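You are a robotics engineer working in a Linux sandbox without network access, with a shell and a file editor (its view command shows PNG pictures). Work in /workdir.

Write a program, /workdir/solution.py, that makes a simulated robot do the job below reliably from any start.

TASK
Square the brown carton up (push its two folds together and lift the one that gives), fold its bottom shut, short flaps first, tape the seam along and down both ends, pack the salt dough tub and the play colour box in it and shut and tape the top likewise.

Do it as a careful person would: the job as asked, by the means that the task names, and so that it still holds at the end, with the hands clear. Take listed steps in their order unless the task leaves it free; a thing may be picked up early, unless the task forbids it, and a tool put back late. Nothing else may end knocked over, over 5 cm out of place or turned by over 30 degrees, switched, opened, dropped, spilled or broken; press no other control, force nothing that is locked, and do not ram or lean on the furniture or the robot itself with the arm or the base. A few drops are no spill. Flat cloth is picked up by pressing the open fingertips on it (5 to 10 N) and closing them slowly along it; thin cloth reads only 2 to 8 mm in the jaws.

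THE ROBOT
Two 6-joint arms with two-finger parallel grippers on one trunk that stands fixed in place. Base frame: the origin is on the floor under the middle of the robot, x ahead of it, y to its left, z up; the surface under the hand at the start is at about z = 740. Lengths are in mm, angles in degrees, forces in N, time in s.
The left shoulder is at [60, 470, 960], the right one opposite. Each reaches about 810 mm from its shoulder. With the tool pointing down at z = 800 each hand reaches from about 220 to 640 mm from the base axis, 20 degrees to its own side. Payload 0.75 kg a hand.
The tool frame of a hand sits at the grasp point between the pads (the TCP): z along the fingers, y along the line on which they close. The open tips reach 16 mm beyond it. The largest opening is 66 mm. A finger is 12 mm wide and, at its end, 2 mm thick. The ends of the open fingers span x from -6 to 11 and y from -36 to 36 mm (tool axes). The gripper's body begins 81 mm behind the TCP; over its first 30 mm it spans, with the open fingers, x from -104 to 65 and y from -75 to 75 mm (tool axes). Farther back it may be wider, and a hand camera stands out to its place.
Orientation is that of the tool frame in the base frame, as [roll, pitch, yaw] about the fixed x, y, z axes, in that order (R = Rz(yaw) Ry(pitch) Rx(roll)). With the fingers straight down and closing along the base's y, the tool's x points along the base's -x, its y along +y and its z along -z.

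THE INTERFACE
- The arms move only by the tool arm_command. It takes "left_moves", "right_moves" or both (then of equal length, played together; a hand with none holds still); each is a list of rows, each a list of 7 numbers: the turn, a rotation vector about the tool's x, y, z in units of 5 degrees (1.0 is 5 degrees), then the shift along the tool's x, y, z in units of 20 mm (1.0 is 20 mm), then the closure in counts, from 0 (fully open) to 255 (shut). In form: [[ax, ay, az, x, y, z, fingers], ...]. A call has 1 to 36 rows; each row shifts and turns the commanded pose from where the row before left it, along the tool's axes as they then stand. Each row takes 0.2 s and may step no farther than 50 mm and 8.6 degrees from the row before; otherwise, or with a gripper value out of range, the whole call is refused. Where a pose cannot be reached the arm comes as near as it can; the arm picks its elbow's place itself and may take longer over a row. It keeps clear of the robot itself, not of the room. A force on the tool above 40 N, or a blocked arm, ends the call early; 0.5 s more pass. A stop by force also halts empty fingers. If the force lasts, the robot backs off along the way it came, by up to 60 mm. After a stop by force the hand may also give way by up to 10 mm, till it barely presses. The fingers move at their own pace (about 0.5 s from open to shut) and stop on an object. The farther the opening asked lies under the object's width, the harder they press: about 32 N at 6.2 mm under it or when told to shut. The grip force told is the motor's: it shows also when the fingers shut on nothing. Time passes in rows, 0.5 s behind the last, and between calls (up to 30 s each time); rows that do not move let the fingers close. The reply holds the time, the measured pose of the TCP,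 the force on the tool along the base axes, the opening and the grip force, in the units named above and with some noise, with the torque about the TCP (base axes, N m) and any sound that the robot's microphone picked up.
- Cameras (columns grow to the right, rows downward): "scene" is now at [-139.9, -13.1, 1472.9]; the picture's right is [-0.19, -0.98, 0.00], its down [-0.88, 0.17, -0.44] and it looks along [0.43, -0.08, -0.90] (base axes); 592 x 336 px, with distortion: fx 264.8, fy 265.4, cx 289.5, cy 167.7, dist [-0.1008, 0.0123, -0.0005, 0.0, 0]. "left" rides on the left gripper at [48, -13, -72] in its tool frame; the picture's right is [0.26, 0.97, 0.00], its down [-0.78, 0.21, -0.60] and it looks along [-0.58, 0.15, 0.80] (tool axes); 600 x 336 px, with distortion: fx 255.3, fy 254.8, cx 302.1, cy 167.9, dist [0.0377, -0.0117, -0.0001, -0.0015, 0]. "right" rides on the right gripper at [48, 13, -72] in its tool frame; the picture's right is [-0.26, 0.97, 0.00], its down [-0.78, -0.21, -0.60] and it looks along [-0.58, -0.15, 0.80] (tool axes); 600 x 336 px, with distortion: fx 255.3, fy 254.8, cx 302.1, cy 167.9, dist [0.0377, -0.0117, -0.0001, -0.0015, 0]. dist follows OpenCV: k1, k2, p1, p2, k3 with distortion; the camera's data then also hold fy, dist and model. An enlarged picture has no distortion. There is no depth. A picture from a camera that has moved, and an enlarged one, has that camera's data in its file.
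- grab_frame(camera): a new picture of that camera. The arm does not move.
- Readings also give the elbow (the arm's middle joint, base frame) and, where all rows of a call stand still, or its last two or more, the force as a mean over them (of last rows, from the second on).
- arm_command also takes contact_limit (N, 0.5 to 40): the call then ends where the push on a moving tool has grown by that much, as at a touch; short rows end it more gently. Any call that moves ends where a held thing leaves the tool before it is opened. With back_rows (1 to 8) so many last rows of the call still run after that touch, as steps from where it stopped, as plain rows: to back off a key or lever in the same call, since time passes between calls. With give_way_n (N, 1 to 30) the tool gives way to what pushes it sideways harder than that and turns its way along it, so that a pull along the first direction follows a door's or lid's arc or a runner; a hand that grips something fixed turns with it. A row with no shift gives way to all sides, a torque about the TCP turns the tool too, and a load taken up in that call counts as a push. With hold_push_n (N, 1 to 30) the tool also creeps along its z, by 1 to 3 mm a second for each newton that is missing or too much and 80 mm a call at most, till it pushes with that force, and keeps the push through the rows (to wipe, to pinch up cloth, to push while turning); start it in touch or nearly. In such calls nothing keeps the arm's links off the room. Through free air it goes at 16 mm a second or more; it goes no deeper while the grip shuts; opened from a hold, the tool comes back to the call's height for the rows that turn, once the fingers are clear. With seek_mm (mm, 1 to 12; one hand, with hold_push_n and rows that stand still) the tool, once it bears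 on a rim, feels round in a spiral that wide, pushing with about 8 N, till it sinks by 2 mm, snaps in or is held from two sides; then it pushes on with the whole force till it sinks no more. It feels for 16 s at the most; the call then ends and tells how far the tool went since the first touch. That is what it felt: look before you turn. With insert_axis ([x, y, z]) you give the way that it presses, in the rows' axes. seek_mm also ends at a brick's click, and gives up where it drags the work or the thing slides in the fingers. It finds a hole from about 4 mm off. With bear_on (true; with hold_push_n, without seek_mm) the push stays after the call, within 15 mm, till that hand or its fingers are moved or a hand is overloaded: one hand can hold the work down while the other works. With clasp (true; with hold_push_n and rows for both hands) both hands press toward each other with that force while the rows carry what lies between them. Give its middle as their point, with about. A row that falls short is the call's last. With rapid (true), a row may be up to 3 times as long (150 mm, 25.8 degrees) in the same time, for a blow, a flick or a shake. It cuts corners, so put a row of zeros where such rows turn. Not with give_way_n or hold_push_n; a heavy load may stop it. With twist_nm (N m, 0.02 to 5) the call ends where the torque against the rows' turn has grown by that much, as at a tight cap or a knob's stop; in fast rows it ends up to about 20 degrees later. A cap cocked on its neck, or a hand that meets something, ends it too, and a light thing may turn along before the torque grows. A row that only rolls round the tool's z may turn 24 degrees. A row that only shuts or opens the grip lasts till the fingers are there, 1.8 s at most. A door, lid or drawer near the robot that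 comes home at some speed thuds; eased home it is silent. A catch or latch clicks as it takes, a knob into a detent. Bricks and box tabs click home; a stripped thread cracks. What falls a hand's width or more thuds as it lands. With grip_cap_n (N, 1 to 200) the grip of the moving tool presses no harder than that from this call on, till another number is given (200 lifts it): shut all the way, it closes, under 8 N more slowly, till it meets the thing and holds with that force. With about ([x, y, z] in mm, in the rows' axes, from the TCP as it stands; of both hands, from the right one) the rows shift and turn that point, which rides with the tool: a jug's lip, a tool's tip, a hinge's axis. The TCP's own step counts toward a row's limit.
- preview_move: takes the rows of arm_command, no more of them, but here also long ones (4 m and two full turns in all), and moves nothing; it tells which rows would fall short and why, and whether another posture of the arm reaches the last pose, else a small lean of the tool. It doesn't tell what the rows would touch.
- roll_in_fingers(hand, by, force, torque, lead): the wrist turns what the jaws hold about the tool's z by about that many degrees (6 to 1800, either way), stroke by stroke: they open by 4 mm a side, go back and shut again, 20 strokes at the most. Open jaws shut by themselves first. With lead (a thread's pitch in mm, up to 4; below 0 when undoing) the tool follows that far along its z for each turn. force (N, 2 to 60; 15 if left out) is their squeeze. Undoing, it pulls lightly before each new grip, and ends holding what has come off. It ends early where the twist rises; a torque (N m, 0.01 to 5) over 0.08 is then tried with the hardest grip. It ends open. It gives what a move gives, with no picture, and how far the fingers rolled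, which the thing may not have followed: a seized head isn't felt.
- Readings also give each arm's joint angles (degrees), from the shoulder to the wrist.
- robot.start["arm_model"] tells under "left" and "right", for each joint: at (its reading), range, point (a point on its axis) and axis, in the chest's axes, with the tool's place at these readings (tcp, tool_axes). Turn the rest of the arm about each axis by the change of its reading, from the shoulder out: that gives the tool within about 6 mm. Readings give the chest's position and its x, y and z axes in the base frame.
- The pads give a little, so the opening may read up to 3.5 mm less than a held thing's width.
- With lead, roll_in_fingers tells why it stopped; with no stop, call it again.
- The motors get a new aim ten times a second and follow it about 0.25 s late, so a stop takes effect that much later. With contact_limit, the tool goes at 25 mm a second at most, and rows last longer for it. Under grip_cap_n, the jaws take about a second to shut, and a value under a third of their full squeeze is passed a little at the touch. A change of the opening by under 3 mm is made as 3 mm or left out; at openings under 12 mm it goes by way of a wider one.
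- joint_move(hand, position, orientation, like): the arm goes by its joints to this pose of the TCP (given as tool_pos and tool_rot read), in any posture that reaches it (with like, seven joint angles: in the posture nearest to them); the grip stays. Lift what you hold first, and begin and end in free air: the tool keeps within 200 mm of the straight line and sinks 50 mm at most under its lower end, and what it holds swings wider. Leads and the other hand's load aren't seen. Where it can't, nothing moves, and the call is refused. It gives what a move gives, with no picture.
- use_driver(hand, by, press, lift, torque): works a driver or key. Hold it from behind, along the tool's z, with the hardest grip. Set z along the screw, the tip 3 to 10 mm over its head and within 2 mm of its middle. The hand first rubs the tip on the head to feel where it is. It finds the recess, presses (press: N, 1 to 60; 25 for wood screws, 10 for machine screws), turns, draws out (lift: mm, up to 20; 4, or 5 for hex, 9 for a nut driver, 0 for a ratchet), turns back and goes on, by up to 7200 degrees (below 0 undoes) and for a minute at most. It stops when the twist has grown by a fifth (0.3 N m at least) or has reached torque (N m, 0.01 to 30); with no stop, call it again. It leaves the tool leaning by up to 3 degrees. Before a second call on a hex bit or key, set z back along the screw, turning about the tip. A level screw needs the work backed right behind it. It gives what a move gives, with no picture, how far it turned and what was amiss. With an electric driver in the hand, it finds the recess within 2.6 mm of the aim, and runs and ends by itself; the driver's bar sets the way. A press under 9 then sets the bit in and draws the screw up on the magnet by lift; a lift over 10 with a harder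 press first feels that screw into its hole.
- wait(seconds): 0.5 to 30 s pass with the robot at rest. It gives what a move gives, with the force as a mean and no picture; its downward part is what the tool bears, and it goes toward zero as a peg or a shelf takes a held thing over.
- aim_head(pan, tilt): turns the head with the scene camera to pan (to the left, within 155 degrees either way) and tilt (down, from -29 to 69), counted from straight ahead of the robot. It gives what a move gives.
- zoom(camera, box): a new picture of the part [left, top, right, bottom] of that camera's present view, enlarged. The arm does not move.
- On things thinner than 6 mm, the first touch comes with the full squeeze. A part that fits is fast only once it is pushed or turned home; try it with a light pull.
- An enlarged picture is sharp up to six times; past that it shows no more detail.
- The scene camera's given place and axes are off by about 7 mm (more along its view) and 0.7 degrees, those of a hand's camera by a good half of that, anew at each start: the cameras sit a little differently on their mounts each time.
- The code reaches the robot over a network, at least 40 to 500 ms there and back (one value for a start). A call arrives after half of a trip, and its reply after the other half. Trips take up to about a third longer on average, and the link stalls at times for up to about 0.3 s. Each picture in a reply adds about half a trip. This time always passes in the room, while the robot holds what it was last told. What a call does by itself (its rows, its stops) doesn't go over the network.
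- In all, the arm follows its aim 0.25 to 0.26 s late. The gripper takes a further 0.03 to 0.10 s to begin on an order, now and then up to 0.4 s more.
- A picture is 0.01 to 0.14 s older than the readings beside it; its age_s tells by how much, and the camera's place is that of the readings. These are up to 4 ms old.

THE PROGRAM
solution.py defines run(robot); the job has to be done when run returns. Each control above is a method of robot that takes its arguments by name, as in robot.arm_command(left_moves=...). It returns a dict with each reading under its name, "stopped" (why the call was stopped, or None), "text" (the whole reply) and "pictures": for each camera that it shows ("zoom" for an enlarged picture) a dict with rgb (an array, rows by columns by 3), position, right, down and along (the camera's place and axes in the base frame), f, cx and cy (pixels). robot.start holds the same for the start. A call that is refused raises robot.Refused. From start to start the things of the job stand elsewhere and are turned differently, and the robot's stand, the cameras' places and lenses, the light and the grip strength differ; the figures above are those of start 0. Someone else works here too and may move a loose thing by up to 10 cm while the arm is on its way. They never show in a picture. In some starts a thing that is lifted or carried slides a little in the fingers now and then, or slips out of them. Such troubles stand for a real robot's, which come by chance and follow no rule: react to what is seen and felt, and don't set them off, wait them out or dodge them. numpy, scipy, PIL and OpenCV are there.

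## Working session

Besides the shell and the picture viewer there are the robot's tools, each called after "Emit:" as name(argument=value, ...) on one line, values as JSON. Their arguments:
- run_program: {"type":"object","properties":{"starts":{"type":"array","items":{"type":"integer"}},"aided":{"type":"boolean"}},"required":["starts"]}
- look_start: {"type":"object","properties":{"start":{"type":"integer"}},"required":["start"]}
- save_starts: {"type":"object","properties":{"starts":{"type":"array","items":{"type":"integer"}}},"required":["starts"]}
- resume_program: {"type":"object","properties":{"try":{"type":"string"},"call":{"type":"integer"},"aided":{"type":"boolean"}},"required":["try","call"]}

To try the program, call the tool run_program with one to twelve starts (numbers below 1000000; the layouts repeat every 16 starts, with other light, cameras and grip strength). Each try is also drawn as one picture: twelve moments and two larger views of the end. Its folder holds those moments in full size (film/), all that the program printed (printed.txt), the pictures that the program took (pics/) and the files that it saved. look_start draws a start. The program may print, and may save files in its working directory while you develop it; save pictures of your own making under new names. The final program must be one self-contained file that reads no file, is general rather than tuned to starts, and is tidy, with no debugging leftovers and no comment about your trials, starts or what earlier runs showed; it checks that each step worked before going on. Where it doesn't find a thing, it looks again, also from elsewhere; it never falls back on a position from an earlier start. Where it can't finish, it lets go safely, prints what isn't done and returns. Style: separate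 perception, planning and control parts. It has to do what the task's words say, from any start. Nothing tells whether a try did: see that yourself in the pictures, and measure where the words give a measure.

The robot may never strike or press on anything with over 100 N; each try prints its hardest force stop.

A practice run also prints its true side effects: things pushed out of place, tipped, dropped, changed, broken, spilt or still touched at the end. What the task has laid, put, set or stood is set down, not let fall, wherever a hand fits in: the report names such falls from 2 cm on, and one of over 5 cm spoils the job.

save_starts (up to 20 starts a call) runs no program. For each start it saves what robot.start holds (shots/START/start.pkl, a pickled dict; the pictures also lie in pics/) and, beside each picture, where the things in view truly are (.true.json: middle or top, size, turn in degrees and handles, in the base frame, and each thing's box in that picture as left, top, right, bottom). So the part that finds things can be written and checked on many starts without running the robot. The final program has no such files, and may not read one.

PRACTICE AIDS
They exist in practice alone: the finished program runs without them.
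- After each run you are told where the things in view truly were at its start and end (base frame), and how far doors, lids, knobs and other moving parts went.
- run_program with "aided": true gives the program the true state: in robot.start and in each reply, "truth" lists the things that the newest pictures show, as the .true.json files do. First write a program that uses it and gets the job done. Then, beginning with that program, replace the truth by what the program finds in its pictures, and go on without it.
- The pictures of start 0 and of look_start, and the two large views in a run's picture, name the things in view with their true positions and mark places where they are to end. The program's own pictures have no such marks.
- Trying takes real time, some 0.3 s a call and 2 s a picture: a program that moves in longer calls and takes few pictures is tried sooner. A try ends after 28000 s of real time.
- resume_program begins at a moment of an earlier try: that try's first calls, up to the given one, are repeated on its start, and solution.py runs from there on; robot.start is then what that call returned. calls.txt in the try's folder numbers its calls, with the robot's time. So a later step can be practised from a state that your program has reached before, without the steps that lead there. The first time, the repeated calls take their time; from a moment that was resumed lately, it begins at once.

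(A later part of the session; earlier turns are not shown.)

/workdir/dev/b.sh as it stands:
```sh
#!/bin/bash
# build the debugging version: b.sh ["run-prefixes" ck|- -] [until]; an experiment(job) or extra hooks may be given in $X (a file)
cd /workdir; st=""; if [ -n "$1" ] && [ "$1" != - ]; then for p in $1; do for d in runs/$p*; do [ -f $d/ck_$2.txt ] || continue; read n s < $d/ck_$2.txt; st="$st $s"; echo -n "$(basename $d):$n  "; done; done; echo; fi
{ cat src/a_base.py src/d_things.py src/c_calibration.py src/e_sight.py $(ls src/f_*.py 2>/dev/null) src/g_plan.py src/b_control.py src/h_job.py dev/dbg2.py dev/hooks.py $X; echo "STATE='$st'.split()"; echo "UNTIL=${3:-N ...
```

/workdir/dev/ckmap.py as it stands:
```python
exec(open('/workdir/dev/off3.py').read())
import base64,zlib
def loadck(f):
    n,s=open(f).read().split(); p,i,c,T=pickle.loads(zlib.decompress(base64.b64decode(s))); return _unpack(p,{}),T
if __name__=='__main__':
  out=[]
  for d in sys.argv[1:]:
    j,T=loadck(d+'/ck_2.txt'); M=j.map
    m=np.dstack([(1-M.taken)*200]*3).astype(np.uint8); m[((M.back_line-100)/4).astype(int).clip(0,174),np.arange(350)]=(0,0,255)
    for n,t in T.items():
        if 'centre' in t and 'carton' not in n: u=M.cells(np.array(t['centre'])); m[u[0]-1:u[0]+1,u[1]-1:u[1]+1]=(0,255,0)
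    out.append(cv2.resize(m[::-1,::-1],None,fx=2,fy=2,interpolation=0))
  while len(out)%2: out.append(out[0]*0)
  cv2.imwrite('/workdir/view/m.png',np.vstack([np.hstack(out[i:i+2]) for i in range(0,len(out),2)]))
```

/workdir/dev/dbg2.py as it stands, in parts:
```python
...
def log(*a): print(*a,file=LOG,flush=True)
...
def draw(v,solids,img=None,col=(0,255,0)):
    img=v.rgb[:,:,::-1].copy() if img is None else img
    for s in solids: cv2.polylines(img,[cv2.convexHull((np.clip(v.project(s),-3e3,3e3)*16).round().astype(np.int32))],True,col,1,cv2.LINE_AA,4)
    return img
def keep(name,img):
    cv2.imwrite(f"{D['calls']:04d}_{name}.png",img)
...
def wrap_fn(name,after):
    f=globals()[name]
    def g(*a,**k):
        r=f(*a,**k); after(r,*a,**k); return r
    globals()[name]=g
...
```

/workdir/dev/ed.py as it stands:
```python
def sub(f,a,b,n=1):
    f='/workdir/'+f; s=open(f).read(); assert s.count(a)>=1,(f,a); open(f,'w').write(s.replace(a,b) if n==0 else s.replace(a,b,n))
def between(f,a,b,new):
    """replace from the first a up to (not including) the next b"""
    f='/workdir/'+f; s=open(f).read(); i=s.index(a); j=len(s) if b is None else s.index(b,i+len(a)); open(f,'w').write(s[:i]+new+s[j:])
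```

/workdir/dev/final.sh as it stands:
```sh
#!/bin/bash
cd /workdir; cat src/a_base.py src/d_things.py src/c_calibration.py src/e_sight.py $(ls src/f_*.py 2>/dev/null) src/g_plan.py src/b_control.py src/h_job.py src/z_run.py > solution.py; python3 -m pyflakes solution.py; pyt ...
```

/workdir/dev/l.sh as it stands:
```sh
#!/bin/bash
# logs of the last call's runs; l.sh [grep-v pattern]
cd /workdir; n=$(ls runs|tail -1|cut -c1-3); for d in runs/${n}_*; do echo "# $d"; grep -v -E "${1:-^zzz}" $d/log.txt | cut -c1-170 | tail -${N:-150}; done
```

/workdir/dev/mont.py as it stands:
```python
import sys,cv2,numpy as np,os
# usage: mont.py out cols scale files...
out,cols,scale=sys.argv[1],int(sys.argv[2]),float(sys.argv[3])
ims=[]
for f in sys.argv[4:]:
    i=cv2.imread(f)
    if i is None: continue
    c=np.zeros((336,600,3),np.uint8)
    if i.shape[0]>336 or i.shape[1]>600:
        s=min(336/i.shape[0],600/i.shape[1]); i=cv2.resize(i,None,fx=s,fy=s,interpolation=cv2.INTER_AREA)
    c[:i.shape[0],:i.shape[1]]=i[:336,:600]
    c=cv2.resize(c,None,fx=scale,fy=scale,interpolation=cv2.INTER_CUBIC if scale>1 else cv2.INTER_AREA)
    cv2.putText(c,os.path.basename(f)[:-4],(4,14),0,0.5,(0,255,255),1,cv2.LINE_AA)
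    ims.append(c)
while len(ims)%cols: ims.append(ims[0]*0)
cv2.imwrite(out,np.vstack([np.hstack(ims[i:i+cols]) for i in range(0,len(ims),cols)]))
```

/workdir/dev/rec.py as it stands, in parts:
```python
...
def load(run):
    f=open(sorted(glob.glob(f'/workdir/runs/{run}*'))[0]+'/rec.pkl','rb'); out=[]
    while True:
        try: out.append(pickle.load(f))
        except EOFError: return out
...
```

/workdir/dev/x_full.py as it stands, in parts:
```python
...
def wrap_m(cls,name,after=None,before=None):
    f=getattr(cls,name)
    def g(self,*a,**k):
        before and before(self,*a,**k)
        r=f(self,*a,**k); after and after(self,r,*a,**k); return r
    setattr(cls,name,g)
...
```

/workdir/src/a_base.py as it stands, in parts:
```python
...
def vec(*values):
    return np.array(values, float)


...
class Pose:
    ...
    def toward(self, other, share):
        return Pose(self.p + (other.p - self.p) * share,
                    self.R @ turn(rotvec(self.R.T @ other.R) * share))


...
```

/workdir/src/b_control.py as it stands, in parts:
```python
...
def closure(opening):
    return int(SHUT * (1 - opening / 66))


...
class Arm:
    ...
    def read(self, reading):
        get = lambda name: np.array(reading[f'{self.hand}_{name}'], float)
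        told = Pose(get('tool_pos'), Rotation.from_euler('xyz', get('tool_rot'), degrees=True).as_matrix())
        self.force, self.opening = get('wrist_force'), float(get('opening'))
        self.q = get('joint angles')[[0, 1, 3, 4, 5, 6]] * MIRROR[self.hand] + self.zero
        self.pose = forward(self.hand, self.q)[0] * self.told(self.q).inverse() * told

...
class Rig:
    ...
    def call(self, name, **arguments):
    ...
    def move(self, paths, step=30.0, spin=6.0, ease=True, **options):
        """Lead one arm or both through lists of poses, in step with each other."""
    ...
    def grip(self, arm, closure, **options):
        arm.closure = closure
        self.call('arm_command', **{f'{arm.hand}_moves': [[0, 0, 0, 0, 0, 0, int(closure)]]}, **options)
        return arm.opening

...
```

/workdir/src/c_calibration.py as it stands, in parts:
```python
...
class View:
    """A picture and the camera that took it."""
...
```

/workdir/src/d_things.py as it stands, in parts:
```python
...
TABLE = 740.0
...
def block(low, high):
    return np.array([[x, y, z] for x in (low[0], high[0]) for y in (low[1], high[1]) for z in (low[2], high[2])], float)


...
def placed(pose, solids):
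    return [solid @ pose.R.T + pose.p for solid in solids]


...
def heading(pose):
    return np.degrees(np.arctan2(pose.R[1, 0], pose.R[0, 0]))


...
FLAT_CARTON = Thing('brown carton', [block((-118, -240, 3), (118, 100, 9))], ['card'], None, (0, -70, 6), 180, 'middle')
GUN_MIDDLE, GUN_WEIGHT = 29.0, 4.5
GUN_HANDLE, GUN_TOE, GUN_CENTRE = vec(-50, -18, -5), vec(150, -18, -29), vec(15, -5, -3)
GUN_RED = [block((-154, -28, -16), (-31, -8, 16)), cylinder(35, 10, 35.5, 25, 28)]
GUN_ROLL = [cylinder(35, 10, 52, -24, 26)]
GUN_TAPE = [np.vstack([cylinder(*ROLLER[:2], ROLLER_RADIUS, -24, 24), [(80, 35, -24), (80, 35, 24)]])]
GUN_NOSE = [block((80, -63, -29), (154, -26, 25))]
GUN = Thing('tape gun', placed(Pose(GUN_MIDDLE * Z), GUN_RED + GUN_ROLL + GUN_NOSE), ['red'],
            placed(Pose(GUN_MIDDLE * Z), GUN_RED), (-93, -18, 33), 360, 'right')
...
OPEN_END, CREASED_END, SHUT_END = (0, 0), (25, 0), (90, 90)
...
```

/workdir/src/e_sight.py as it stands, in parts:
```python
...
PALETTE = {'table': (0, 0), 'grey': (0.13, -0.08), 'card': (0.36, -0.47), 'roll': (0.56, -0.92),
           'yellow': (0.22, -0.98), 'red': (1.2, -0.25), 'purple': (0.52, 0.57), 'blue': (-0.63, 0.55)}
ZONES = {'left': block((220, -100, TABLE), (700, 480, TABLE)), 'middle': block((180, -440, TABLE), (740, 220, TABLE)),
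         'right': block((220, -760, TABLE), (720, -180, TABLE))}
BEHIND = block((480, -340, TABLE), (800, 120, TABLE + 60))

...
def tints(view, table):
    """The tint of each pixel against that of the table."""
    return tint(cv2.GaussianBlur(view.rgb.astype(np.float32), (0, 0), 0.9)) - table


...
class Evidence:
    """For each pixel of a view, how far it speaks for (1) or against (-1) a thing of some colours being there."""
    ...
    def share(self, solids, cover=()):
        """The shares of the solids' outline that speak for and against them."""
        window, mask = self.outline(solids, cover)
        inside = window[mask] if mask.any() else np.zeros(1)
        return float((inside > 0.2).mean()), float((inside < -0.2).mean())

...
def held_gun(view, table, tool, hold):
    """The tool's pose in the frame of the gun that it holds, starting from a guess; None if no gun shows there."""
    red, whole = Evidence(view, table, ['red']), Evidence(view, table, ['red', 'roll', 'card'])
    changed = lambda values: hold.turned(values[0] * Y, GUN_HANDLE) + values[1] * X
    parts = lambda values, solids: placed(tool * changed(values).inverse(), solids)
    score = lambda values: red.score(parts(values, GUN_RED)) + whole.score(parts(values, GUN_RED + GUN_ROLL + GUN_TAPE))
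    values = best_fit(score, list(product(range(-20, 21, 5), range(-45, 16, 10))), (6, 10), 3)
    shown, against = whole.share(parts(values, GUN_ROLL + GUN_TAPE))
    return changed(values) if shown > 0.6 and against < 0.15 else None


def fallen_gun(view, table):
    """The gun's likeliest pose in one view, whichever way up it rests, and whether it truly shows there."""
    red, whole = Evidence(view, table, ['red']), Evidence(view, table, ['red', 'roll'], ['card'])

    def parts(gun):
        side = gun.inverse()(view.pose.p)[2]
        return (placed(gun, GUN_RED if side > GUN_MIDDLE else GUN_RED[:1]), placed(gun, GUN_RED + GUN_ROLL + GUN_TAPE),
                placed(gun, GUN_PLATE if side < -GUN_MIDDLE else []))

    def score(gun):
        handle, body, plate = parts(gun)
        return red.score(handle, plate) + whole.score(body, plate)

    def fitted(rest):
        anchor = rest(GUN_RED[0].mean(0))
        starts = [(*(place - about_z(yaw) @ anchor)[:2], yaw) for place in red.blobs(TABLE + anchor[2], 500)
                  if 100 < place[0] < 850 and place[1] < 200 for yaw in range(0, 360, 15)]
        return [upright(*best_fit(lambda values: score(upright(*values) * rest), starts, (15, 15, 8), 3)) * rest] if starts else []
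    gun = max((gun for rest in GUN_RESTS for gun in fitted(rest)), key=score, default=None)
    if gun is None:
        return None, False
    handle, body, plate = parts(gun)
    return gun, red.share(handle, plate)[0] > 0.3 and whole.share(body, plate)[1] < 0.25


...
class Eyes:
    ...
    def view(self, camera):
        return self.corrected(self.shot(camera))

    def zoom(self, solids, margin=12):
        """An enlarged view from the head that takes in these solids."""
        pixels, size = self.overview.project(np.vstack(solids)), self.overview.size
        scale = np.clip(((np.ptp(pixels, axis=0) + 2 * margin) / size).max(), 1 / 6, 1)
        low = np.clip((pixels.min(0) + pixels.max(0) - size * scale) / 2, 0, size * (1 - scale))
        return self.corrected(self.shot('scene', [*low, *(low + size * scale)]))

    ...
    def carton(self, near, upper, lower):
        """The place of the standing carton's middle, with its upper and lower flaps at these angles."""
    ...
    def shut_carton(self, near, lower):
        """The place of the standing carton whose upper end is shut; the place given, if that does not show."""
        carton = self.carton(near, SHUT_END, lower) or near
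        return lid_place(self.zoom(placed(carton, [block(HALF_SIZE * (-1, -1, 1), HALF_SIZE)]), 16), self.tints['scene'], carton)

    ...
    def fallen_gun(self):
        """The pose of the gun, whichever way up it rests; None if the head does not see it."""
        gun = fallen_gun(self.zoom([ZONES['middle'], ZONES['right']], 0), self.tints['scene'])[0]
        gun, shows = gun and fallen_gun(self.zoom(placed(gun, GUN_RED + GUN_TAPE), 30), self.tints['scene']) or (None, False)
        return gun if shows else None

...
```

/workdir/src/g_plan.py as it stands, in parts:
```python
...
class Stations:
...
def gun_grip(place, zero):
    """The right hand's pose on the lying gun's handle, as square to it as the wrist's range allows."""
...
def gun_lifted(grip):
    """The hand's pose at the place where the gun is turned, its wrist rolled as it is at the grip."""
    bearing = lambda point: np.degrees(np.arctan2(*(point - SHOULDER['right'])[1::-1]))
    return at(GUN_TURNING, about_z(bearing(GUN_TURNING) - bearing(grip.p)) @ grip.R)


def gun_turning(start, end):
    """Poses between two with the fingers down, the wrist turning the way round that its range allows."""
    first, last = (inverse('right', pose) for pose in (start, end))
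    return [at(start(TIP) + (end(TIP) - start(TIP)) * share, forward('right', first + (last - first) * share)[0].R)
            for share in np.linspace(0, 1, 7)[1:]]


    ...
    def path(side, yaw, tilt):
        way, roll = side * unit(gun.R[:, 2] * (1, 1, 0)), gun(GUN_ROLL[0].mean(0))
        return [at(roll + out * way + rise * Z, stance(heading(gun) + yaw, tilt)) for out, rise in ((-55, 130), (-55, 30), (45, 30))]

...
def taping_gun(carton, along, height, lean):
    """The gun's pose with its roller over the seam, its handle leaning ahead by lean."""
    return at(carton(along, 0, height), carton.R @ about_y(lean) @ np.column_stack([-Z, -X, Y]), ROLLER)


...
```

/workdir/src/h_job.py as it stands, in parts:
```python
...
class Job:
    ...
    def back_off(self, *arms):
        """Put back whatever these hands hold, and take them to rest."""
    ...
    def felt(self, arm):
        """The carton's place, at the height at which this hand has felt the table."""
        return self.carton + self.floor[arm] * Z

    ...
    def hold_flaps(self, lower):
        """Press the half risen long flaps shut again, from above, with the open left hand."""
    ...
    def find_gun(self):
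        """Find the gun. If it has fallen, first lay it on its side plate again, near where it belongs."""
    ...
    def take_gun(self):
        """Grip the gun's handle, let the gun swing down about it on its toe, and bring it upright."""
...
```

View /workdir/view/m.png

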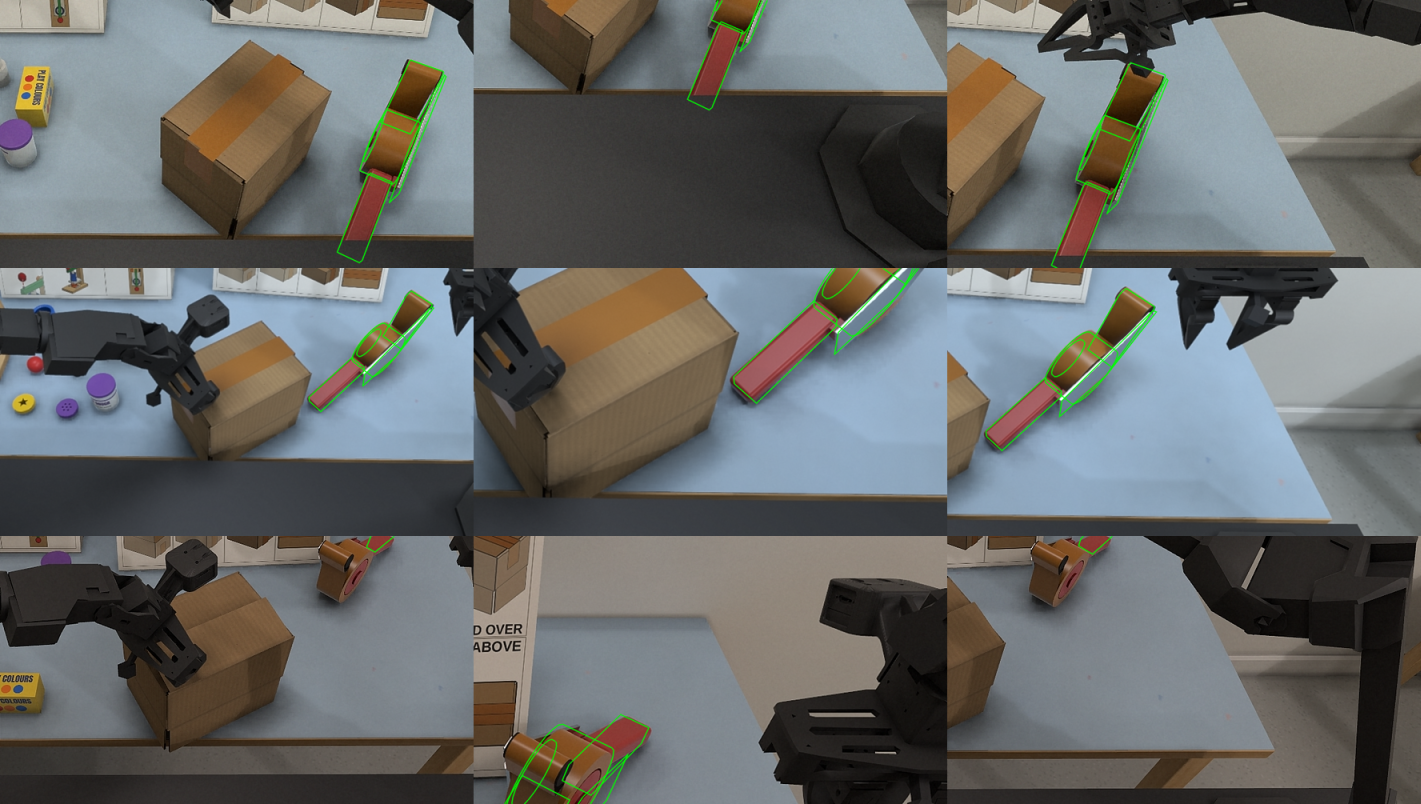

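```bash
cd /workdir; cat > /tmp/e.py <<'E'
exec(open('/workdir/dev/ed.py').read())
sub('src/e_sight.py',"Evidence(view, table, ['red']), Evidence(view, table, ['red', 'roll'], ['card'])","Evidence(view, table, ['red']), Evidence(view, table, ['red', 'roll', 'card'])")
sub('src/e_sight.py',"return gun, red.share(handle, plate)[0] > 0.3 and whole.share(body, plate)[1] < 0.25","print(red.share(handle, plate),whole.share(body, plate)); return gun, red.share(handle, plate)[0] > 0.3 and whole.share(body, plate)[1] < 0.25")
sub('src/e_sight.py',"self.zoom([ZONES['middle'], ZONES['right']], 0)","self.zoom([UNDER_GUN], 0)")
sub('src/e_sight.py',"BEHIND = block((480, -340, TABLE), (800, 120, TABLE + 60))","BEHIND, UNDER_GUN = block((480, -340, TABLE), (800, 120, TABLE + 60)), block((180, -700, TABLE), (850, 200, TABLE + 100))")
E
python3 /tmp/e.py; python3 /tmp/f.py | head -12; python3 - <<'E'
import sys,time,json; sys.argv=sys.argv[:1]
src=open('/workdir/dev/ckmap.py').read().split("if __name__")[0]; exec(src)
from PIL import Image
j,T=loadck(f'/workdir/runs/126_start5/ck_7.txt')
f='/workdir/runs/126_start5/pics/563_zoom.json'
p=json.load(open(f)); p['rgb']=np.array(Image.open(f[:-4]+'png').convert('RGB')); v=View(p)
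s=tints(v,j.eyes.tints['scene'])
for u in ((370,110),(400,90),(350,135),(480,20),(200,80),(100,200)): print(u,s[u[1],u[0]],v.rgb[u[1],u[0]])
E
```

```text
(0.6366869918699187, 0.12042682926829268) (0.810986793837124, 0.04851430667644901)
133_start13 /419_zoom.json (array([ 318.05, -336.51,  791.  ]), -29, array([ 0.29, -0.96,  0.  ])) True (319, -333, -28) 0.3
(0.7612903225806451, 0.07068723702664796) (0.847559826644055, 0.030337290371207838)
133_start13 /420_zoom.json (array([ 327.01, -343.79,  791.  ]), -30, array([ 0.29, -0.96,  0.  ])) True (319, -333, -28) 0.2
(0.6717539328480864, 0.11411129373092276) (0.8115942028985508, 0.044061302681992334)
133_start13 /425_zoom.json (array([ 324.23, -340.42,  791.  ]), -29, array([ 0.29, -0.96,  0.  ])) True (319, -333, -28) 0.2
(0.13221476510067115, 0.38859060402684564) (0.8482769884043769, 0.037726604605585495)
126_start5 /562_zoom.json (array([ 315.37, -124.1 ,  786.  ]), 120, array([0.12, 0.99, 0.  ])) False (432, -313, -53) 0.2
(0.1688905833015631, 0.4069767441860465) (0.8571165191740413, 0.03217182890855457)
126_start5 /563_zoom.json (array([ 312.02, -121.35,  786.  ]), 122, array([0.12, 0.99, 0.  ])) False (432, -313, -53) 0.3
(0.27442140066125636, 0.07874962428614367) (0.6885469011725294, 0.06051088777219431)
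126_start5 /564_zoom.json (array([ 437.56, -313.51,  791.  ]), -51, array([ 0.29, -0.96,  0.  ])) False (432, -313, -53) 0.2
(370, 110) [ 0.68 -0.09 -0.19] [164  96 100]
(400, 90) [ 0.68 -0.1  -0.18] [166  97 101]
(350, 135) [ 0.67 -0.09 -0.23] [158  93  97]
(480, 20) [ 0.52 -0.75 -0.39] [135  93  48]
(200, 80) [ 0.42 -0.57 -0.25] [154 116  72]
(100, 200) [ 0.3  -0.38 -0.76] [92 79 61]
```

```bash
cd /workdir; cat > /tmp/e.py <<'E'
exec(open('/workdir/dev/ed.py').read())
sub('src/e_sight.py',"Evidence(view, table, ['red']), Evidence(view, table, ['red', 'roll', 'card'])\n\n    def parts","Evidence(view, table, RED), Evidence(view, table, [*RED, 'roll'], ['card'])\n\n    def parts")
sub('src/e_sight.py',"Evidence(view, table, ['red']), Evidence(view, table, ['red', 'roll', 'card'])","Evidence(view, table, RED), Evidence(view, table, [*RED, 'roll', 'card'])")
sub('src/e_sight.py',"'red': (1.2, -0.25), ","'red': (1.2, -0.25), 'glossy red': (0.75, -0.1), ")
sub('src/d_things.py',"GUN_RED + GUN_ROLL + GUN_NOSE), ['red'],","GUN_RED + GUN_ROLL + GUN_NOSE), RED,")
sub('src/d_things.py',"GUN_MIDDLE, GUN_WEIGHT = 29.0, 4.5","GUN_MIDDLE, GUN_WEIGHT, RED = 29.0, 4.5, ['red', 'glossy red']")
E
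python3 /tmp/e.py; grep -n "RED" src/e_sight.py | cut -c1-150; python3 /tmp/f.py; cat dev/test_find.py | head -30
```

```text
132:    red, whole = Evidence(view, table, RED), Evidence(view, table, [*RED, 'roll', 'card'])
135:    score = lambda values: red.score(parts(values, GUN_RED)) + whole.score(parts(values, GUN_RED + GUN_ROLL + GUN_TAPE))
143:    red, whole = Evidence(view, table, RED), Evidence(view, table, [*RED, 'roll'], ['card'])
147:        return (placed(gun, GUN_RED if side > GUN_MIDDLE else GUN_RED[:1]), placed(gun, GUN_RED + GUN_ROLL + GUN_TAPE),
155:        anchor = rest(GUN_RED[0].mean(0))
324:        return held_gun(self.zoom(placed(tool * guess.inverse(), GUN_RED + GUN_TAPE), 22), self.tints['scene'], tool, guess)
329:        gun, shows = gun and fallen_gun(self.zoom(placed(gun, GUN_RED + GUN_TAPE), 30), self.tints['scene']) or (None, False)
(0.7266938359653592, 0.07080998471726949) (0.7311936729814236, 0.04993562626448409)
133_start13 /419_zoom.json (array([ 319.16, -337.56,  791.  ]), -29, array([ 0.29, -0.96,  0.  ])) True (319, -333, -28) 0.3
(0.8335656537496515, 0.02927237245609144) (0.8232408979437842, 0.027541973212601396)
133_start13 /420_zoom.json (array([ 328.05, -343.54,  791.  ]), -29, array([ 0.29, -0.96,  0.  ])) True (319, -333, -28) 0.2
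(0.7985981308411215, 0.06635514018691589) (0.7418254430485065, 0.04351443547716116)
133_start13 /425_zoom.json (array([ 326.24, -341.68,  791.  ]), -29, array([ 0.29, -0.96,  0.  ])) True (319, -333, -28) 0.2
(0.9180683667932719, 0.026587086272381984) (0.6618441358024691, 0.059027777777777776)
126_start5 /562_zoom.json (array([ 436.24, -311.75,  791.  ]), -51, array([ 0.29, -0.96,  0.  ])) True (432, -313, -53) 0.2
(0.9402081068488896, 0.01615157633172853) (0.7461223034408986, 0.05758602246389731)
126_start5 /563_zoom.json (array([ 434.82, -312.64,  791.  ]), -51, array([ 0.29, -0.96,  0.  ])) True (432, -313, -53) 0.2
(0.9252890601838126, 0.017195375037058997) (0.6868308907597963, 0.05612722170252572)
126_start5 /564_zoom.json (array([ 434.42, -311.68,  791.  ]), -51, array([ 0.29, -0.96,  0.  ])) True (432, -313, -53) 0.2
(0.750201450443191, 0.20789685737308622) (0.38029115341545355, 0.09451287793952967)
126_start6 /325_zoom.json (array([ 636.39, -363.51,  791.  ]), 138, array([ 0.29, -0.96,  0.  ])) True (624, -364, 137) 0.2
(0.56, 0.39574468085106385) (0.5138255283493157, 0.056512429010334236)
126_start6 /326_zoom.json (array([ 623.58, -360.11,  786.  ]), 140, array([0.12, 0.99, 0.  ])) True (624, -364, 137) 0.3
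(0.7456896551724138, 0.21408045977011494) (0.38536682615629986, 0.09270334928229665)
126_start6 /331_zoom.json (array([ 637.04, -364.21,  791.  ]), 138, array([ 0.29, -0.96,  0.  ])) True (624, -364, 137) 0.3
exec(open('/workdir/dev/offline.py').read())
imgs=[];maps=[]
for d in DS:
    V,T,c=load(d); full=V['full'][0]; tab=table_tint(V['scene'][:4]); s=d[-7:]; t0=time.time(); own=[]; places={}
    inside=lambda P,th:[v for v in V['scene'] if all(((u>0)&(u<v.size)).all() for u in [v.project(np.vstack(placed(P,th.marks)))])]
    for th,n in ((TUB,'salt dough tub'),(BOX,'play colour box'),(GUN,'red tape gun'),(FLAT_CARTON,None)):
        tr=flat_truth(T) if n is None else vec(*T[n]['centre'][:2],T[n]['yaw']) if n in T else None
        zs=inside(upright(*tr),th) if tr is not None else []
        P,ok=locate(th,min(zs,key=lambda v:v.focal[0]) if zs else full,tab)
        if P is None: s+=' NONE'; continue
        zs=inside(P,th)
        if zs:
            v=max(zs,key=lambda v:v.focal[0]); P,ok=locate(th,v,tab,P); s+=' '+'NO'*(not ok)
        own+=placed(P,th.body); places[th]=P
        if tr is not None: e=vec(*P.p[:2],heading(P))-tr; e[2]=wrap(e[2],th.symmetry) if th.symmetry else 0; s+=f' {e}'
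    M=TableMap([full]+V['scene'][:4],tab,own); room=Room(M,places); S=Stations(Room(M,{}),places[GUN]); print(s,'edge',M.edge,'back',room.back(-250,100),S.squaring.p[:2],S.taping.p[0],S.packing.p[0])
    pickle.dump((M.__dict__,{t.name:(p.p,p.R) for t,p in places.items()}),open(d+'/map.pkl','wb'))
    m=np.dstack([(room.distance>0)*200]*3).astype(np.uint8); m[((M.back_line-100)/4).astype(int).clip(0,174),np.arange(350)]=(0,0,255)
    for th in (TUB,BOX):
        r=Room(M,{t:p for t,p in places.items() if t is not th and t is not FLAT_CARTON})
        if parking_margin(r,S,th,places[th])<=2: places[th]=spots(Room(M,{t:p for t,p in places.items() if t is not th}),S,th,places[th])[0]
        u=M.cells(rim(placed(places[th],th.body))); m[u[:,0],u[:,1]]=(255,0,255) if th is TUB else (0,255,255); print('      ',places[th].p[:2],round(parking_margin(r,S,th,places[th])),end='')
    for P in sliding_route(Room(M,{t:p for t,p in places.items() if t is not FLAT_CARTON}),places[FLAT_CARTON],S.squaring)[::3]+[S.squaring]: u=M.cells(rim(placed(P,FLAT_CARTON.body))); m[u[:,0],u[:,1]]=(0,160,0)
    print(); maps.append(m[::-1,::-1])
b=np.vstack([np.hstack(maps[i:i+4]) for i in range(0,16,4)])
cv2.imwrite('/workdir/view/m.png',b)
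```

```bash
cd /workdir; python3 - <<'E'
exec(open('/workdir/dev/ed.py').read())
sub('src/e_sight.py',"print(red.share(handle, plate),whole.share(body, plate)); ","")
E
cat >> dev/x_full.py <<'E'
def gunstr():
    t=TRUTH.get('red tape gun'); return t and f"true {vec(*t['centre'])} y{t['yaw']:.0f} t{t['tilt']:.0f} h{t['handles'][0][2]:.0f}"
def _fg(r,view,table):
    g=r[0]; keep('fallen',draw(view,placed(g,GUN_RED+GUN_ROLL+GUN_TAPE) if g else []))
    if view.focal[0]>700 or not r[1]: log('  ',D['calls'],'fallen',g and (g.p.round(),round(heading(g)),g.R[2].round(1)),r[1],gunstr())
wrap_fn('fallen_gun',_fg)
for _n in ('topple_gun','fetch_gun'): wrap_m(Job,_n,after=lambda self,r,g,_n=_n:log('  ',D['calls'],_n,gunstr()))
E
cat > dev/x_drop.py <<'E'
def experiment(job):
    rig,arm=job.rig,job.right
    def drop(tag):
        log('== DROP',tag,D['calls']); rig.grip(arm,closure(40)); rig.call('wait',seconds=2); rig.call('grab_frame',camera='scene'); log('   landed',gunstr()); carton('drop')
        job.back_off(arm); job.find_gun(); log('   recovered',gunstr()); carton('rec')
    for tag in DROPS:
        if not job.left.push.any(): job.hold_flaps(OPEN_END)
        job.carton=job.eyes.shut_carton(job.carton,OPEN_END); job.take_gun(); end=taping_gun(job.felt(arm),-190,70,0)*job.hold
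        if tag=='turn': rig.move({arm:gun_turning(arm.aim,gun_lifted(gun_grip(job.gun_home,arm.zero)))[:3]},spin=8)
        elif tag!='shown': rig.move({arm:arm.aim.toward(end,tag)},step=15)
        drop(tag)
DROPS=['shown',1.0,0.5,'turn',0.8]
E
X="dev/x_full.py dev/x_drop.py" dev/b.sh 133_start13 7
```

```text
133_start13:267  
```

Emit:
resume_program(try="133_start13", call=267, aided=true)

```text
start 13: the program ran to its end; ended at 380 s after 3 calls; force stops 0; side effects: parcel back bottom is still touched; parcel front bottom is still touched; picture: runs/134_start13/film.png
truly, at the start (base frame, mm): salt dough tub middle [321.0, 33.0, 771.0], turned 117.0 degrees; brown carton inside top [434.0, -142.0, 813.0], turned -115.0 degrees; play colour box middle [523.0, 30.0, 765.0], turned 80.0 degrees; pivot pin middle [443.0, 645.0, 780.0], turned 90.0 degrees; pin block middle [443.0, 645.0, 762.0], turned -90.0 degrees; catch dish middle [328.0, 640.0, 751.0], turned 90.0 degrees; brown carton back wall middle [413.0, -287.0, 751.0], turned to 178.0 degrees (shut 90.0, open 0.0); brown carton back bottom flap middle [337.0, -252.0, 751.0], turned to 0.0 degrees (shut 90.0, open 0.0); press lever middle [456.0, 725.0, 756.0], turned -86.0 degrees; brown carton back top flap middle [489.0, -322.0, 751.0], turned to 0.0 degrees (shut 90.0, open 0.0); press stand middle [486.0, 515.0, 837.0], turned -90.0 degrees; brown carton left wall middle [485.0, -133.0, 748.0], turned to 2.0 degrees (shut 90.0, open 0.0); brown carton front bottom flap middle [396.0, -125.0, 742.0], turned to 0.0 degrees (shut 90.0, open 0.0); brown carton front top flap middle [548.0, -195.0, 742.0], turned to 0.0 degrees (shut 90.0, open 0.0); brown carton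 left bottom flap middle [412.0, -99.0, 748.0], turned to 0.0 degrees (shut 90.0, open 0.0); brown carton left top flap middle [557.0, -166.0, 748.0], turned to 0.0 degrees (shut 90.0, open 0.0)
truly, at the end (base frame, mm): brown carton middle [292.0, -166.0, 859.0], turned -42.0 degrees; salt dough tub middle [367.0, 232.0, 771.0], turned 137.0 degrees; brown carton inside top [340.0, -113.0, 901.0], turned -42.0 degrees; play colour box middle [472.0, 220.0, 765.0], turned -180.0 degrees; brown carton left bottom flap middle [292.0, -72.0, 903.0], turned to 90.0 degrees (shut 90.0, open 0.0); brown carton left wall middle [267.0, -47.0, 859.0], turned to 87.4 degrees (shut 90.0, open 0.0); brown carton front bottom flap middle [316.0, -140.0, 907.0], turned to 90.3 degrees (shut 90.0, open 0.0); brown carton back bottom flap middle [369.0, -90.0, 907.0], turned to 90.3 degrees (shut 90.0, open 0.0); brown carton back wall middle [393.0, -64.0, 859.0], turned to 92.5 degrees (shut 90.0, open 0.0); brown carton right bottom flap middle [393.0, -158.0, 903.0], turned to 90.7 degrees (shut 90.0, open 0.0); brown carton left top flap middle [267.0, -47.0, 779.0], turned to 0.0 degrees (shut 90.0, open 0.0); brown carton front top flap middle [292.0, -167.0, 775.0], turned to -1.4 degrees (shut 90.0, open 0.0); brown carton right wall middle [418.0, -183.0, 859.0], turned to 87.4 degrees (shut 90.0, open 0.0); brown carton right top flap middle [418.0, -183.0, 779.0], turned to -0.0 degrees (shut 90.0, open 0.0); red tape gun middle [448.0, -500.0, 769.0], turned 3.0 degrees; noodle die middle [328.0, 300.0, 747.0], turned 90.0 degrees
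truly, parts that move: brown carton back wall turns from 90 (shut) to 0 (open) degrees: 178 at the start, 45 to 178 on the way, 92.5 at the end; brown carton back bottom flap turns from 90 (shut) to 0 (open) degrees: 0 at the start, -10.5 to 90.3 on the way, 90.3 at the end; brown carton back top flap turns from 90 (shut) to 0 (open) degrees: 0 at the start, -0.7 to 3.6 on the way, 3.6 at the end; brown carton left wall turns from 90 (shut) to 0 (open) degrees: 2 at the start, 2 to 135 on the way, 87.4 at the end; brown carton front bottom flap turns from 90 (shut) to 0 (open) degrees: 0 at the start, -2.1 to 90.4 on the way, 90.3 at the end; brown carton front top flap turns from 90 (shut) to 0 (open) degrees: 0 at the start, -1.4 to 3 on the way, -1.4 at the end; brown carton left bottom flap turns from 90 (shut) to 0 (open) degrees: 0 at the start, -0.3 to 95 on the way, 90 at the end; brown carton left top flap turns from 90 (shut) to 0 (open) degrees: 0 at the start, 0 to 0 on the way, 0 at the end
```

```bash
cd /workdir; N=80 dev/l.sh ' see |held|G true|fit carton'
```

```text
# runs/134_start13
CRASH AttributeError("'Job' object has no attribute 'gun_fell'") [('experiment', 2486), ('take_gun', 1959), ('grip_gun', 1939), ('find_gun', 1932)]
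   T crash [ 340 -113  859  138] btf=4 t90
```

```bash
cd /workdir; echo "Job.gun_fell=False" >> dev/x_full.py; X="dev/x_full.py dev/x_drop.py" dev/b.sh 133_start13 7
```

```text
133_start13:267  
```

Emit:
resume_program(try="133_start13", call=267, aided=true)

```text
start 13: the program ran to its end; ended at 509 s after 108 calls; force stops 1, the hardest at 46 N; side effects: parcel back bottom is still touched; parcel front bottom is still touched; picture: runs/135_start13/film.png
truly, at the start (base frame, mm): salt dough tub middle [321.0, 33.0, 771.0], turned 117.0 degrees; brown carton inside top [434.0, -142.0, 813.0], turned -115.0 degrees; play colour box middle [523.0, 30.0, 765.0], turned 80.0 degrees; pivot pin middle [443.0, 645.0, 780.0], turned 90.0 degrees; pin block middle [443.0, 645.0, 762.0], turned -90.0 degrees; catch dish middle [328.0, 640.0, 751.0], turned 90.0 degrees; brown carton back wall middle [413.0, -287.0, 751.0], turned to 178.0 degrees (shut 90.0, open 0.0); brown carton back bottom flap middle [337.0, -252.0, 751.0], turned to 0.0 degrees (shut 90.0, open 0.0); press lever middle [456.0, 725.0, 756.0], turned -86.0 degrees; brown carton back top flap middle [489.0, -322.0, 751.0], turned to 0.0 degrees (shut 90.0, open 0.0); press stand middle [486.0, 515.0, 837.0], turned -90.0 degrees; brown carton left wall middle [485.0, -133.0, 748.0], turned to 2.0 degrees (shut 90.0, open 0.0); brown carton front bottom flap middle [396.0, -125.0, 742.0], turned to 0.0 degrees (shut 90.0, open 0.0); brown carton front top flap middle [548.0, -195.0, 742.0], turned to 0.0 degrees (shut 90.0, open 0.0); brown carton left bottom flap middle [412.0, -99.0, 748.0], turned to 0.0 degrees (shut 90.0, open 0.0); brown carton left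 top flap middle [557.0, -166.0, 748.0], turned to 0.0 degrees (shut 90.0, open 0.0)
truly, at the end (base frame, mm): brown carton middle [292.0, -172.0, 859.0], turned -42.0 degrees; salt dough tub middle [367.0, 232.0, 771.0], turned 137.0 degrees; brown carton inside top [340.0, -119.0, 901.0], turned -42.0 degrees; play colour box middle [472.0, 220.0, 765.0], turned -180.0 degrees; brown carton left bottom flap middle [292.0, -76.0, 903.0], turned to 90.0 degrees (shut 90.0, open 0.0); brown carton left wall middle [266.0, -52.0, 859.0], turned to 88.1 degrees (shut 90.0, open 0.0); brown carton front bottom flap middle [315.0, -145.0, 907.0], turned to 90.3 degrees (shut 90.0, open 0.0); brown carton back bottom flap middle [367.0, -95.0, 907.0], turned to 90.3 degrees (shut 90.0, open 0.0); brown carton back wall middle [391.0, -68.0, 859.0], turned to 91.9 degrees (shut 90.0, open 0.0); brown carton right bottom flap middle [391.0, -164.0, 903.0], turned to 90.6 degrees (shut 90.0, open 0.0); brown carton left top flap middle [266.0, -52.0, 779.0], turned to 0.0 degrees (shut 90.0, open 0.0); brown carton front top flap middle [292.0, -171.0, 775.0], turned to 1.9 degrees (shut 90.0, open 0.0); brown carton back top flap middle [391.0, -68.0, 775.0], turned to -0.2 degrees (shut 90.0, open 0.0); brown carton right wall middle [417.0, -188.0, 859.0], turned to 88.1 degrees (shut 90.0, open 0.0); brown carton right top flap middle [417.0, -188.0, 779.0], turned to -0.0 degrees (shut 90.0, open 0.0); red tape gun middle [405.0, -580.0, 827.0], turned -89.0 degrees
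truly, parts that move: brown carton back wall turns from 90 (shut) to 0 (open) degrees: 178 at the start, 91.9 to 178 on the way, 91.9 at the end; brown carton back bottom flap turns from 90 (shut) to 0 (open) degrees: 0 at the start, 0 to 90.3 on the way, 90.3 at the end; brown carton back top flap turns from 90 (shut) to 0 (open) degrees: 0 at the start, -0.2 to 1.4 on the way, -0.2 at the end; brown carton left wall turns from 90 (shut) to 0 (open) degrees: 2 at the start, 2 to 88.1 on the way, 88.1 at the end; brown carton front bottom flap turns from 90 (shut) to 0 (open) degrees: 0 at the start, 0 to 90.3 on the way, 90.3 at the end; brown carton front top flap turns from 90 (shut) to 0 (open) degrees: 0 at the start, -2.6 to 1.9 on the way, 1.9 at the end; brown carton left bottom flap turns from 90 (shut) to 0 (open) degrees: 0 at the start, 0 to 90 on the way, 90 at the end; brown carton left top flap turns from 90 (shut) to 0 (open) degrees: 0 at the start, 0 to 0 on the way, 0 at the end
```

```bash
cd /workdir; N=80 dev/l.sh ' see |held|G true|fit carton'
```

```text
# runs/135_start13
== DROP shown 283
   ! 284 None heard: thud
   landed true [ 549. -490.  767.] y-108 t176 h761
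   T drop [ 342 -112  859  138] btf=4 t90
   286 BACK OFF None
   T back [ 342 -112  859  138] btf=4 t90
   294 fallen (array([ 545., -496.,  769.]), -103, array([ 0.,  0., -1.])) True true [ 549. -490.  767.] y-108 t176 h761
   REACH right fetch_gun:1912 30
   REACH right fetch_gun:1913 26
   ! 307 fetch_gun:1915 stopped in row 23 (right hand): the force on the tool passed its limit at 46 N (the readings are from after the stop); the command
   308 BACK OFF ('fetch_gun:1915', ('stopped in row 23 (right hand): the force on the tool passed its limit at 46 N (the readi
   T back [ 342 -113  859  138] btf=4 t90
   317 fallen (array([ 458., -608.,  791.]), 153, array([ 0.3, -1. ,  0. ])) False true [ 405. -580.  827.] y-89 t90 h908
   318 fallen (array([ 460., -608.,  791.]), 152, array([ 0.3, -1. ,  0. ])) False true [ 405. -580.  827.] y-89 t90 h908
   318 BACK OFF ('fetch_gun:1915', ('stopped in row 23 (right hand): the force on the tool passed its limit at 46 N (the readi
   T back [ 341 -115  859  138] bbf=82 btf=4 fbf=81 t90
   324 fallen (array([ 459., -607.,  791.]), 152, array([ 0.3, -1. ,  0. ])) False true [ 405. -580.  827.] y-89 t90 h908
   325 fallen (array([ 459., -608.,  791.]), 153, array([ 0.3, -1. ,  0. ])) False true [ 405. -580.  827.] y-89 t90 h908
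   locate tape gun none
   locate tape gun none
   locate tape gun none
   recovered true [ 405. -580.  827.] y-89 t90 h908
   T rec [ 341 -117  859  138] bbf=53 fbf=52 t90
   locate tape gun none
   locate tape gun none
   locate tape gun none
   locate tape gun none
   locate tape gun none
   locate tape gun none
   locate tape gun none
   locate tape gun none
CRASH Failed('the tape gun is not to be seen') [('experiment', 2487), ('take_gun', 1959), ('grip_gun', 1939), ('find_gun', 1935), ('find', 1516)]
   T crash [ 340 -119  859  138]  t90
```

```bash
cd /workdir; python3 dev/rec.py 135 283 316 rwgo | cut -c1-150; python3 dev/mont.py view/m.png 3 0.8 runs/135_start13/0294_fallen.png runs/135_start13/0308_backoff.png runs/135_start13/0318_fallen.png; python3 - <<'E'
import sys; sys.path.insert(0,'/workdir/dev'); from rec import *
np.set_printoptions(precision=0,suppress=True,linewidth=200)
for r in load('135'):
    if 296<=r['n']<=308:
        a=r['arms']['right']; print(r['n'],r['stack'][:1],'q',a['q'],'aim',a['qa'])
E
```

```text
283 show_gun:1980 B341,-112,859,138 R402,-418,1042 e2,2,2 F1,0,-7 o21 G397,-448,1011 y-132 t51
284  B342,-112,859,138 R402,-419,1043 e2,1,3 F1,0,-5 o39 G544,-486,771 y-110 t175  thud
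285  B342,-112,859,138 R402,-419,1044 e2,1,4 F0,0,-4 o39 G549,-490,767 y-108 t176
286  B342,-112,859,138 R402,-419,1044 e2,1,4 F0,0,-4 o39 G549,-490,767 y-108 t176
287  B342,-112,859,138 R402,-419,1044 e2,1,4 F0,0,-4 o39 G549,-490,767 y-108 t176
288 let_go:1563 B342,-112,859,138 R403,-419,1046 e3,1,6 F4,0,-1 o53 G549,-490,767 y-108 t176
289 back_off:1462 B342,-112,859,138 R400,-419,1073 e0,1,3 F-8,-1,-5 o53 G549,-490,767 y-108 t176
290 rest:1524 B342,-112,859,138 R400,-419,1073 e0,1,3 F-8,-2,-5 o53 G549,-490,767 y-108 t176
291 rest:1525 B342,-112,859,138 R331,-400,990 e1,0,0 F6,2,3 o53 G549,-490,767 y-108 t176
292 attempt:1921 B342,-112,859,138 R282,-572,1065 e-48,-172,75 F1,1,-5 o53 G549,-490,767 y-108 t176
293 attempt:1922 B342,-112,859,138 R282,-572,1065 e0,0,0 F1,1,-5 o53 G549,-490,767 y-108 t176
294 attempt:1922 B342,-112,859,138 R282,-572,1065 e0,0,0 F1,1,-5 o53 G549,-490,767 y-108 t176
295 attempt:1926 B342,-112,859,138 R332,-400,995 e50,172,-70 F1,-1,3 o53 G549,-490,767 y-108 t176
296 fetch_gun:1902 B342,-112,859,138 R588,-390,934 e0,-2,0 F-16,-2,-3 o56 G549,-490,767 y-108 t176
297 fetch_gun:1903 B342,-112,859,138 R588,-390,809 e0,-2,0 F2,1,4 o56 G549,-490,767 y-108 t176
298 fetch_gun:1904 B342,-112,859,138 R587,-386,808 e-1,2,-1 F11,1,-4 o56 G549,-490,767 y-108 t176
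299 fetch_gun:1904 B342,-112,859,138 R587,-387,808 e-1,1,-1 F11,3,-3 o56 G549,-490,767 y-108 t176
300 fetch_gun:1904 B342,-112,859,138 R588,-388,809 e0,-1,0 F-10,-1,-1 o56 G549,-490,767 y-108 t176
301 fetch_gun:1905 B342,-112,859,138 R588,-388,766 e0,0,2 F2,1,3 o56 G549,-490,767 y-108 t176
302 fetch_gun:1907 B342,-112,859,138 R587,-389,764 e-1,-1,0 F2,1,5 o22 G547,-489,767 y-103 t176
303 fetch_gun:1910 B342,-112,859,138 R524,-671,1008 e0,-1,3 F-16,7,-10 o21 G510,-677,904 y-99 t102
304 fetch_gun:1911 B342,-112,859,138 R524,-670,1038 e0,-1,3 F-16,7,-10 o21 G510,-677,934 y-97 t102
305 fetch_gun:1912 B342,-112,859,138 R596,-511,1019 e-25,2,-16 F-7,0,-7 o21 G583,-489,914 y-177 t102
306 fetch_gun:1913 B343,-112,859,138 R553,-517,1004 e1,-2,2 F19,-1,0 o21 G541,-495,900 y-177 t102
307 fetch_gun:1915 B342,-113,859,138 R391,-526,896 e58,-3,132 F-3,2,4 o64 G403,-580,827 y-90 t90 STOP
308 fetch_gun:1915 B342,-113,859,138 R391,-527,896 e59,-4,132 F-4,0,4 o63 G403,-580,827 y-90 t90
309 persist:1436 B342,-113,859,138 R391,-527,896 e0,0,0 F-4,0,4 o63 G403,-580,827 y-90 t90
310 back_off:1459 B341,-114,859,138 R393,-528,896 e2,-1,0 F2,0,1 o63 G406,-581,827 y-90 t90 STOP
311 let_go:1563 B341,-114,859,138 R394,-529,898 e1,-1,2 F1,0,1 o66 G406,-581,827 y-90 t90
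312 back_off:1462 B341,-114,859,138 R390,-526,927 e0,1,1 F1,0,-5 o66 G406,-581,827 y-89 t90
313 rest:1524 B341,-114,859,138 R389,-526,930 e0,1,0 F0,1,-4 o66 G406,-581,827 y-89 t90
314 rest:1525 B341,-115,859,138 R329,-401,993 e-1,-1,3 F-1,-2,-4 o66 G405,-580,827 y-89 t90
315 rest:1527 B341,-115,859,138 R331,-400,993 e1,0,3 F0,1,1 o66 G405,-580,827 y-89 t90
316 attempt:1921 B341,-115,859,138 R282,-573,1064 e-49,-173,71 F0,1,-5 o66 G405,-580,827 y-89 t90
296 ['fetch_gun:1902'] q [  9.  39.  52.  -0.  89. -68.] aim [  9.  39.  53.  -0.  89. -68.]
297 ['fetch_gun:1903'] q [  9.  45.  66.  -0.  70. -69.] aim [  9.  45.  66.  -0.  69. -68.]
298 ['fetch_gun:1904'] q [  9.  45.  66.  -0.  69. -68.] aim [  9.  45.  66.  -0.  69. -68.]
299 ['fetch_gun:1904'] q [  9.  45.  66.  -0.  69. -68.] aim [  9.  45.  66.  -0.  69. -68.]
300 ['fetch_gun:1904'] q [  9.  45.  66.   0.  69. -69.] aim [  9.  45.  66.  -0.  69. -68.]
301 ['fetch_gun:1905'] q [  9.  48.  68.   0.  64. -69.] aim [  9.  49.  67.  -0.  64. -68.]
302 ['fetch_gun:1907'] q [  9.  49.  68.   0.  64. -69.] aim [  9.  49.  67.  -0.  64. -68.]
303 ['fetch_gun:1910'] q [ -24.   31.   51.    0.   97. -101.] aim [ -23.   31.   52.    0.   97. -101.]
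304 ['fetch_gun:1911'] q [ -24.   33.   43.    0.  104. -101.] aim [ -23.   33.   43.    0.  104. -101.]
305 ['fetch_gun:1912'] q [ -4.  47.  20.   0. 112.  -7.] aim [ -4.  46.  22.  -0. 112.  -6.]
306 ['fetch_gun:1913'] q [-6. 29. 57.  0. 94. -8.] aim [-5. 28. 57.  0. 94. -7.]
307 ['fetch_gun:1915'] q [ -9.  -2. 122.  -1.  53. -13.] aim [-11.  13. 137.   0.  30. -13.]
308 ['fetch_gun:1915'] q [ -9.  -2. 122.  -1.  53. -13.] aim [-11.  13. 137.   0.  30. -13.][ WARN:0@0.014] global loadsave.cpp:275 findDecoder imread_('runs/135_start13/0308_backoff.png'): can't open/read file: check file path/integrity
```

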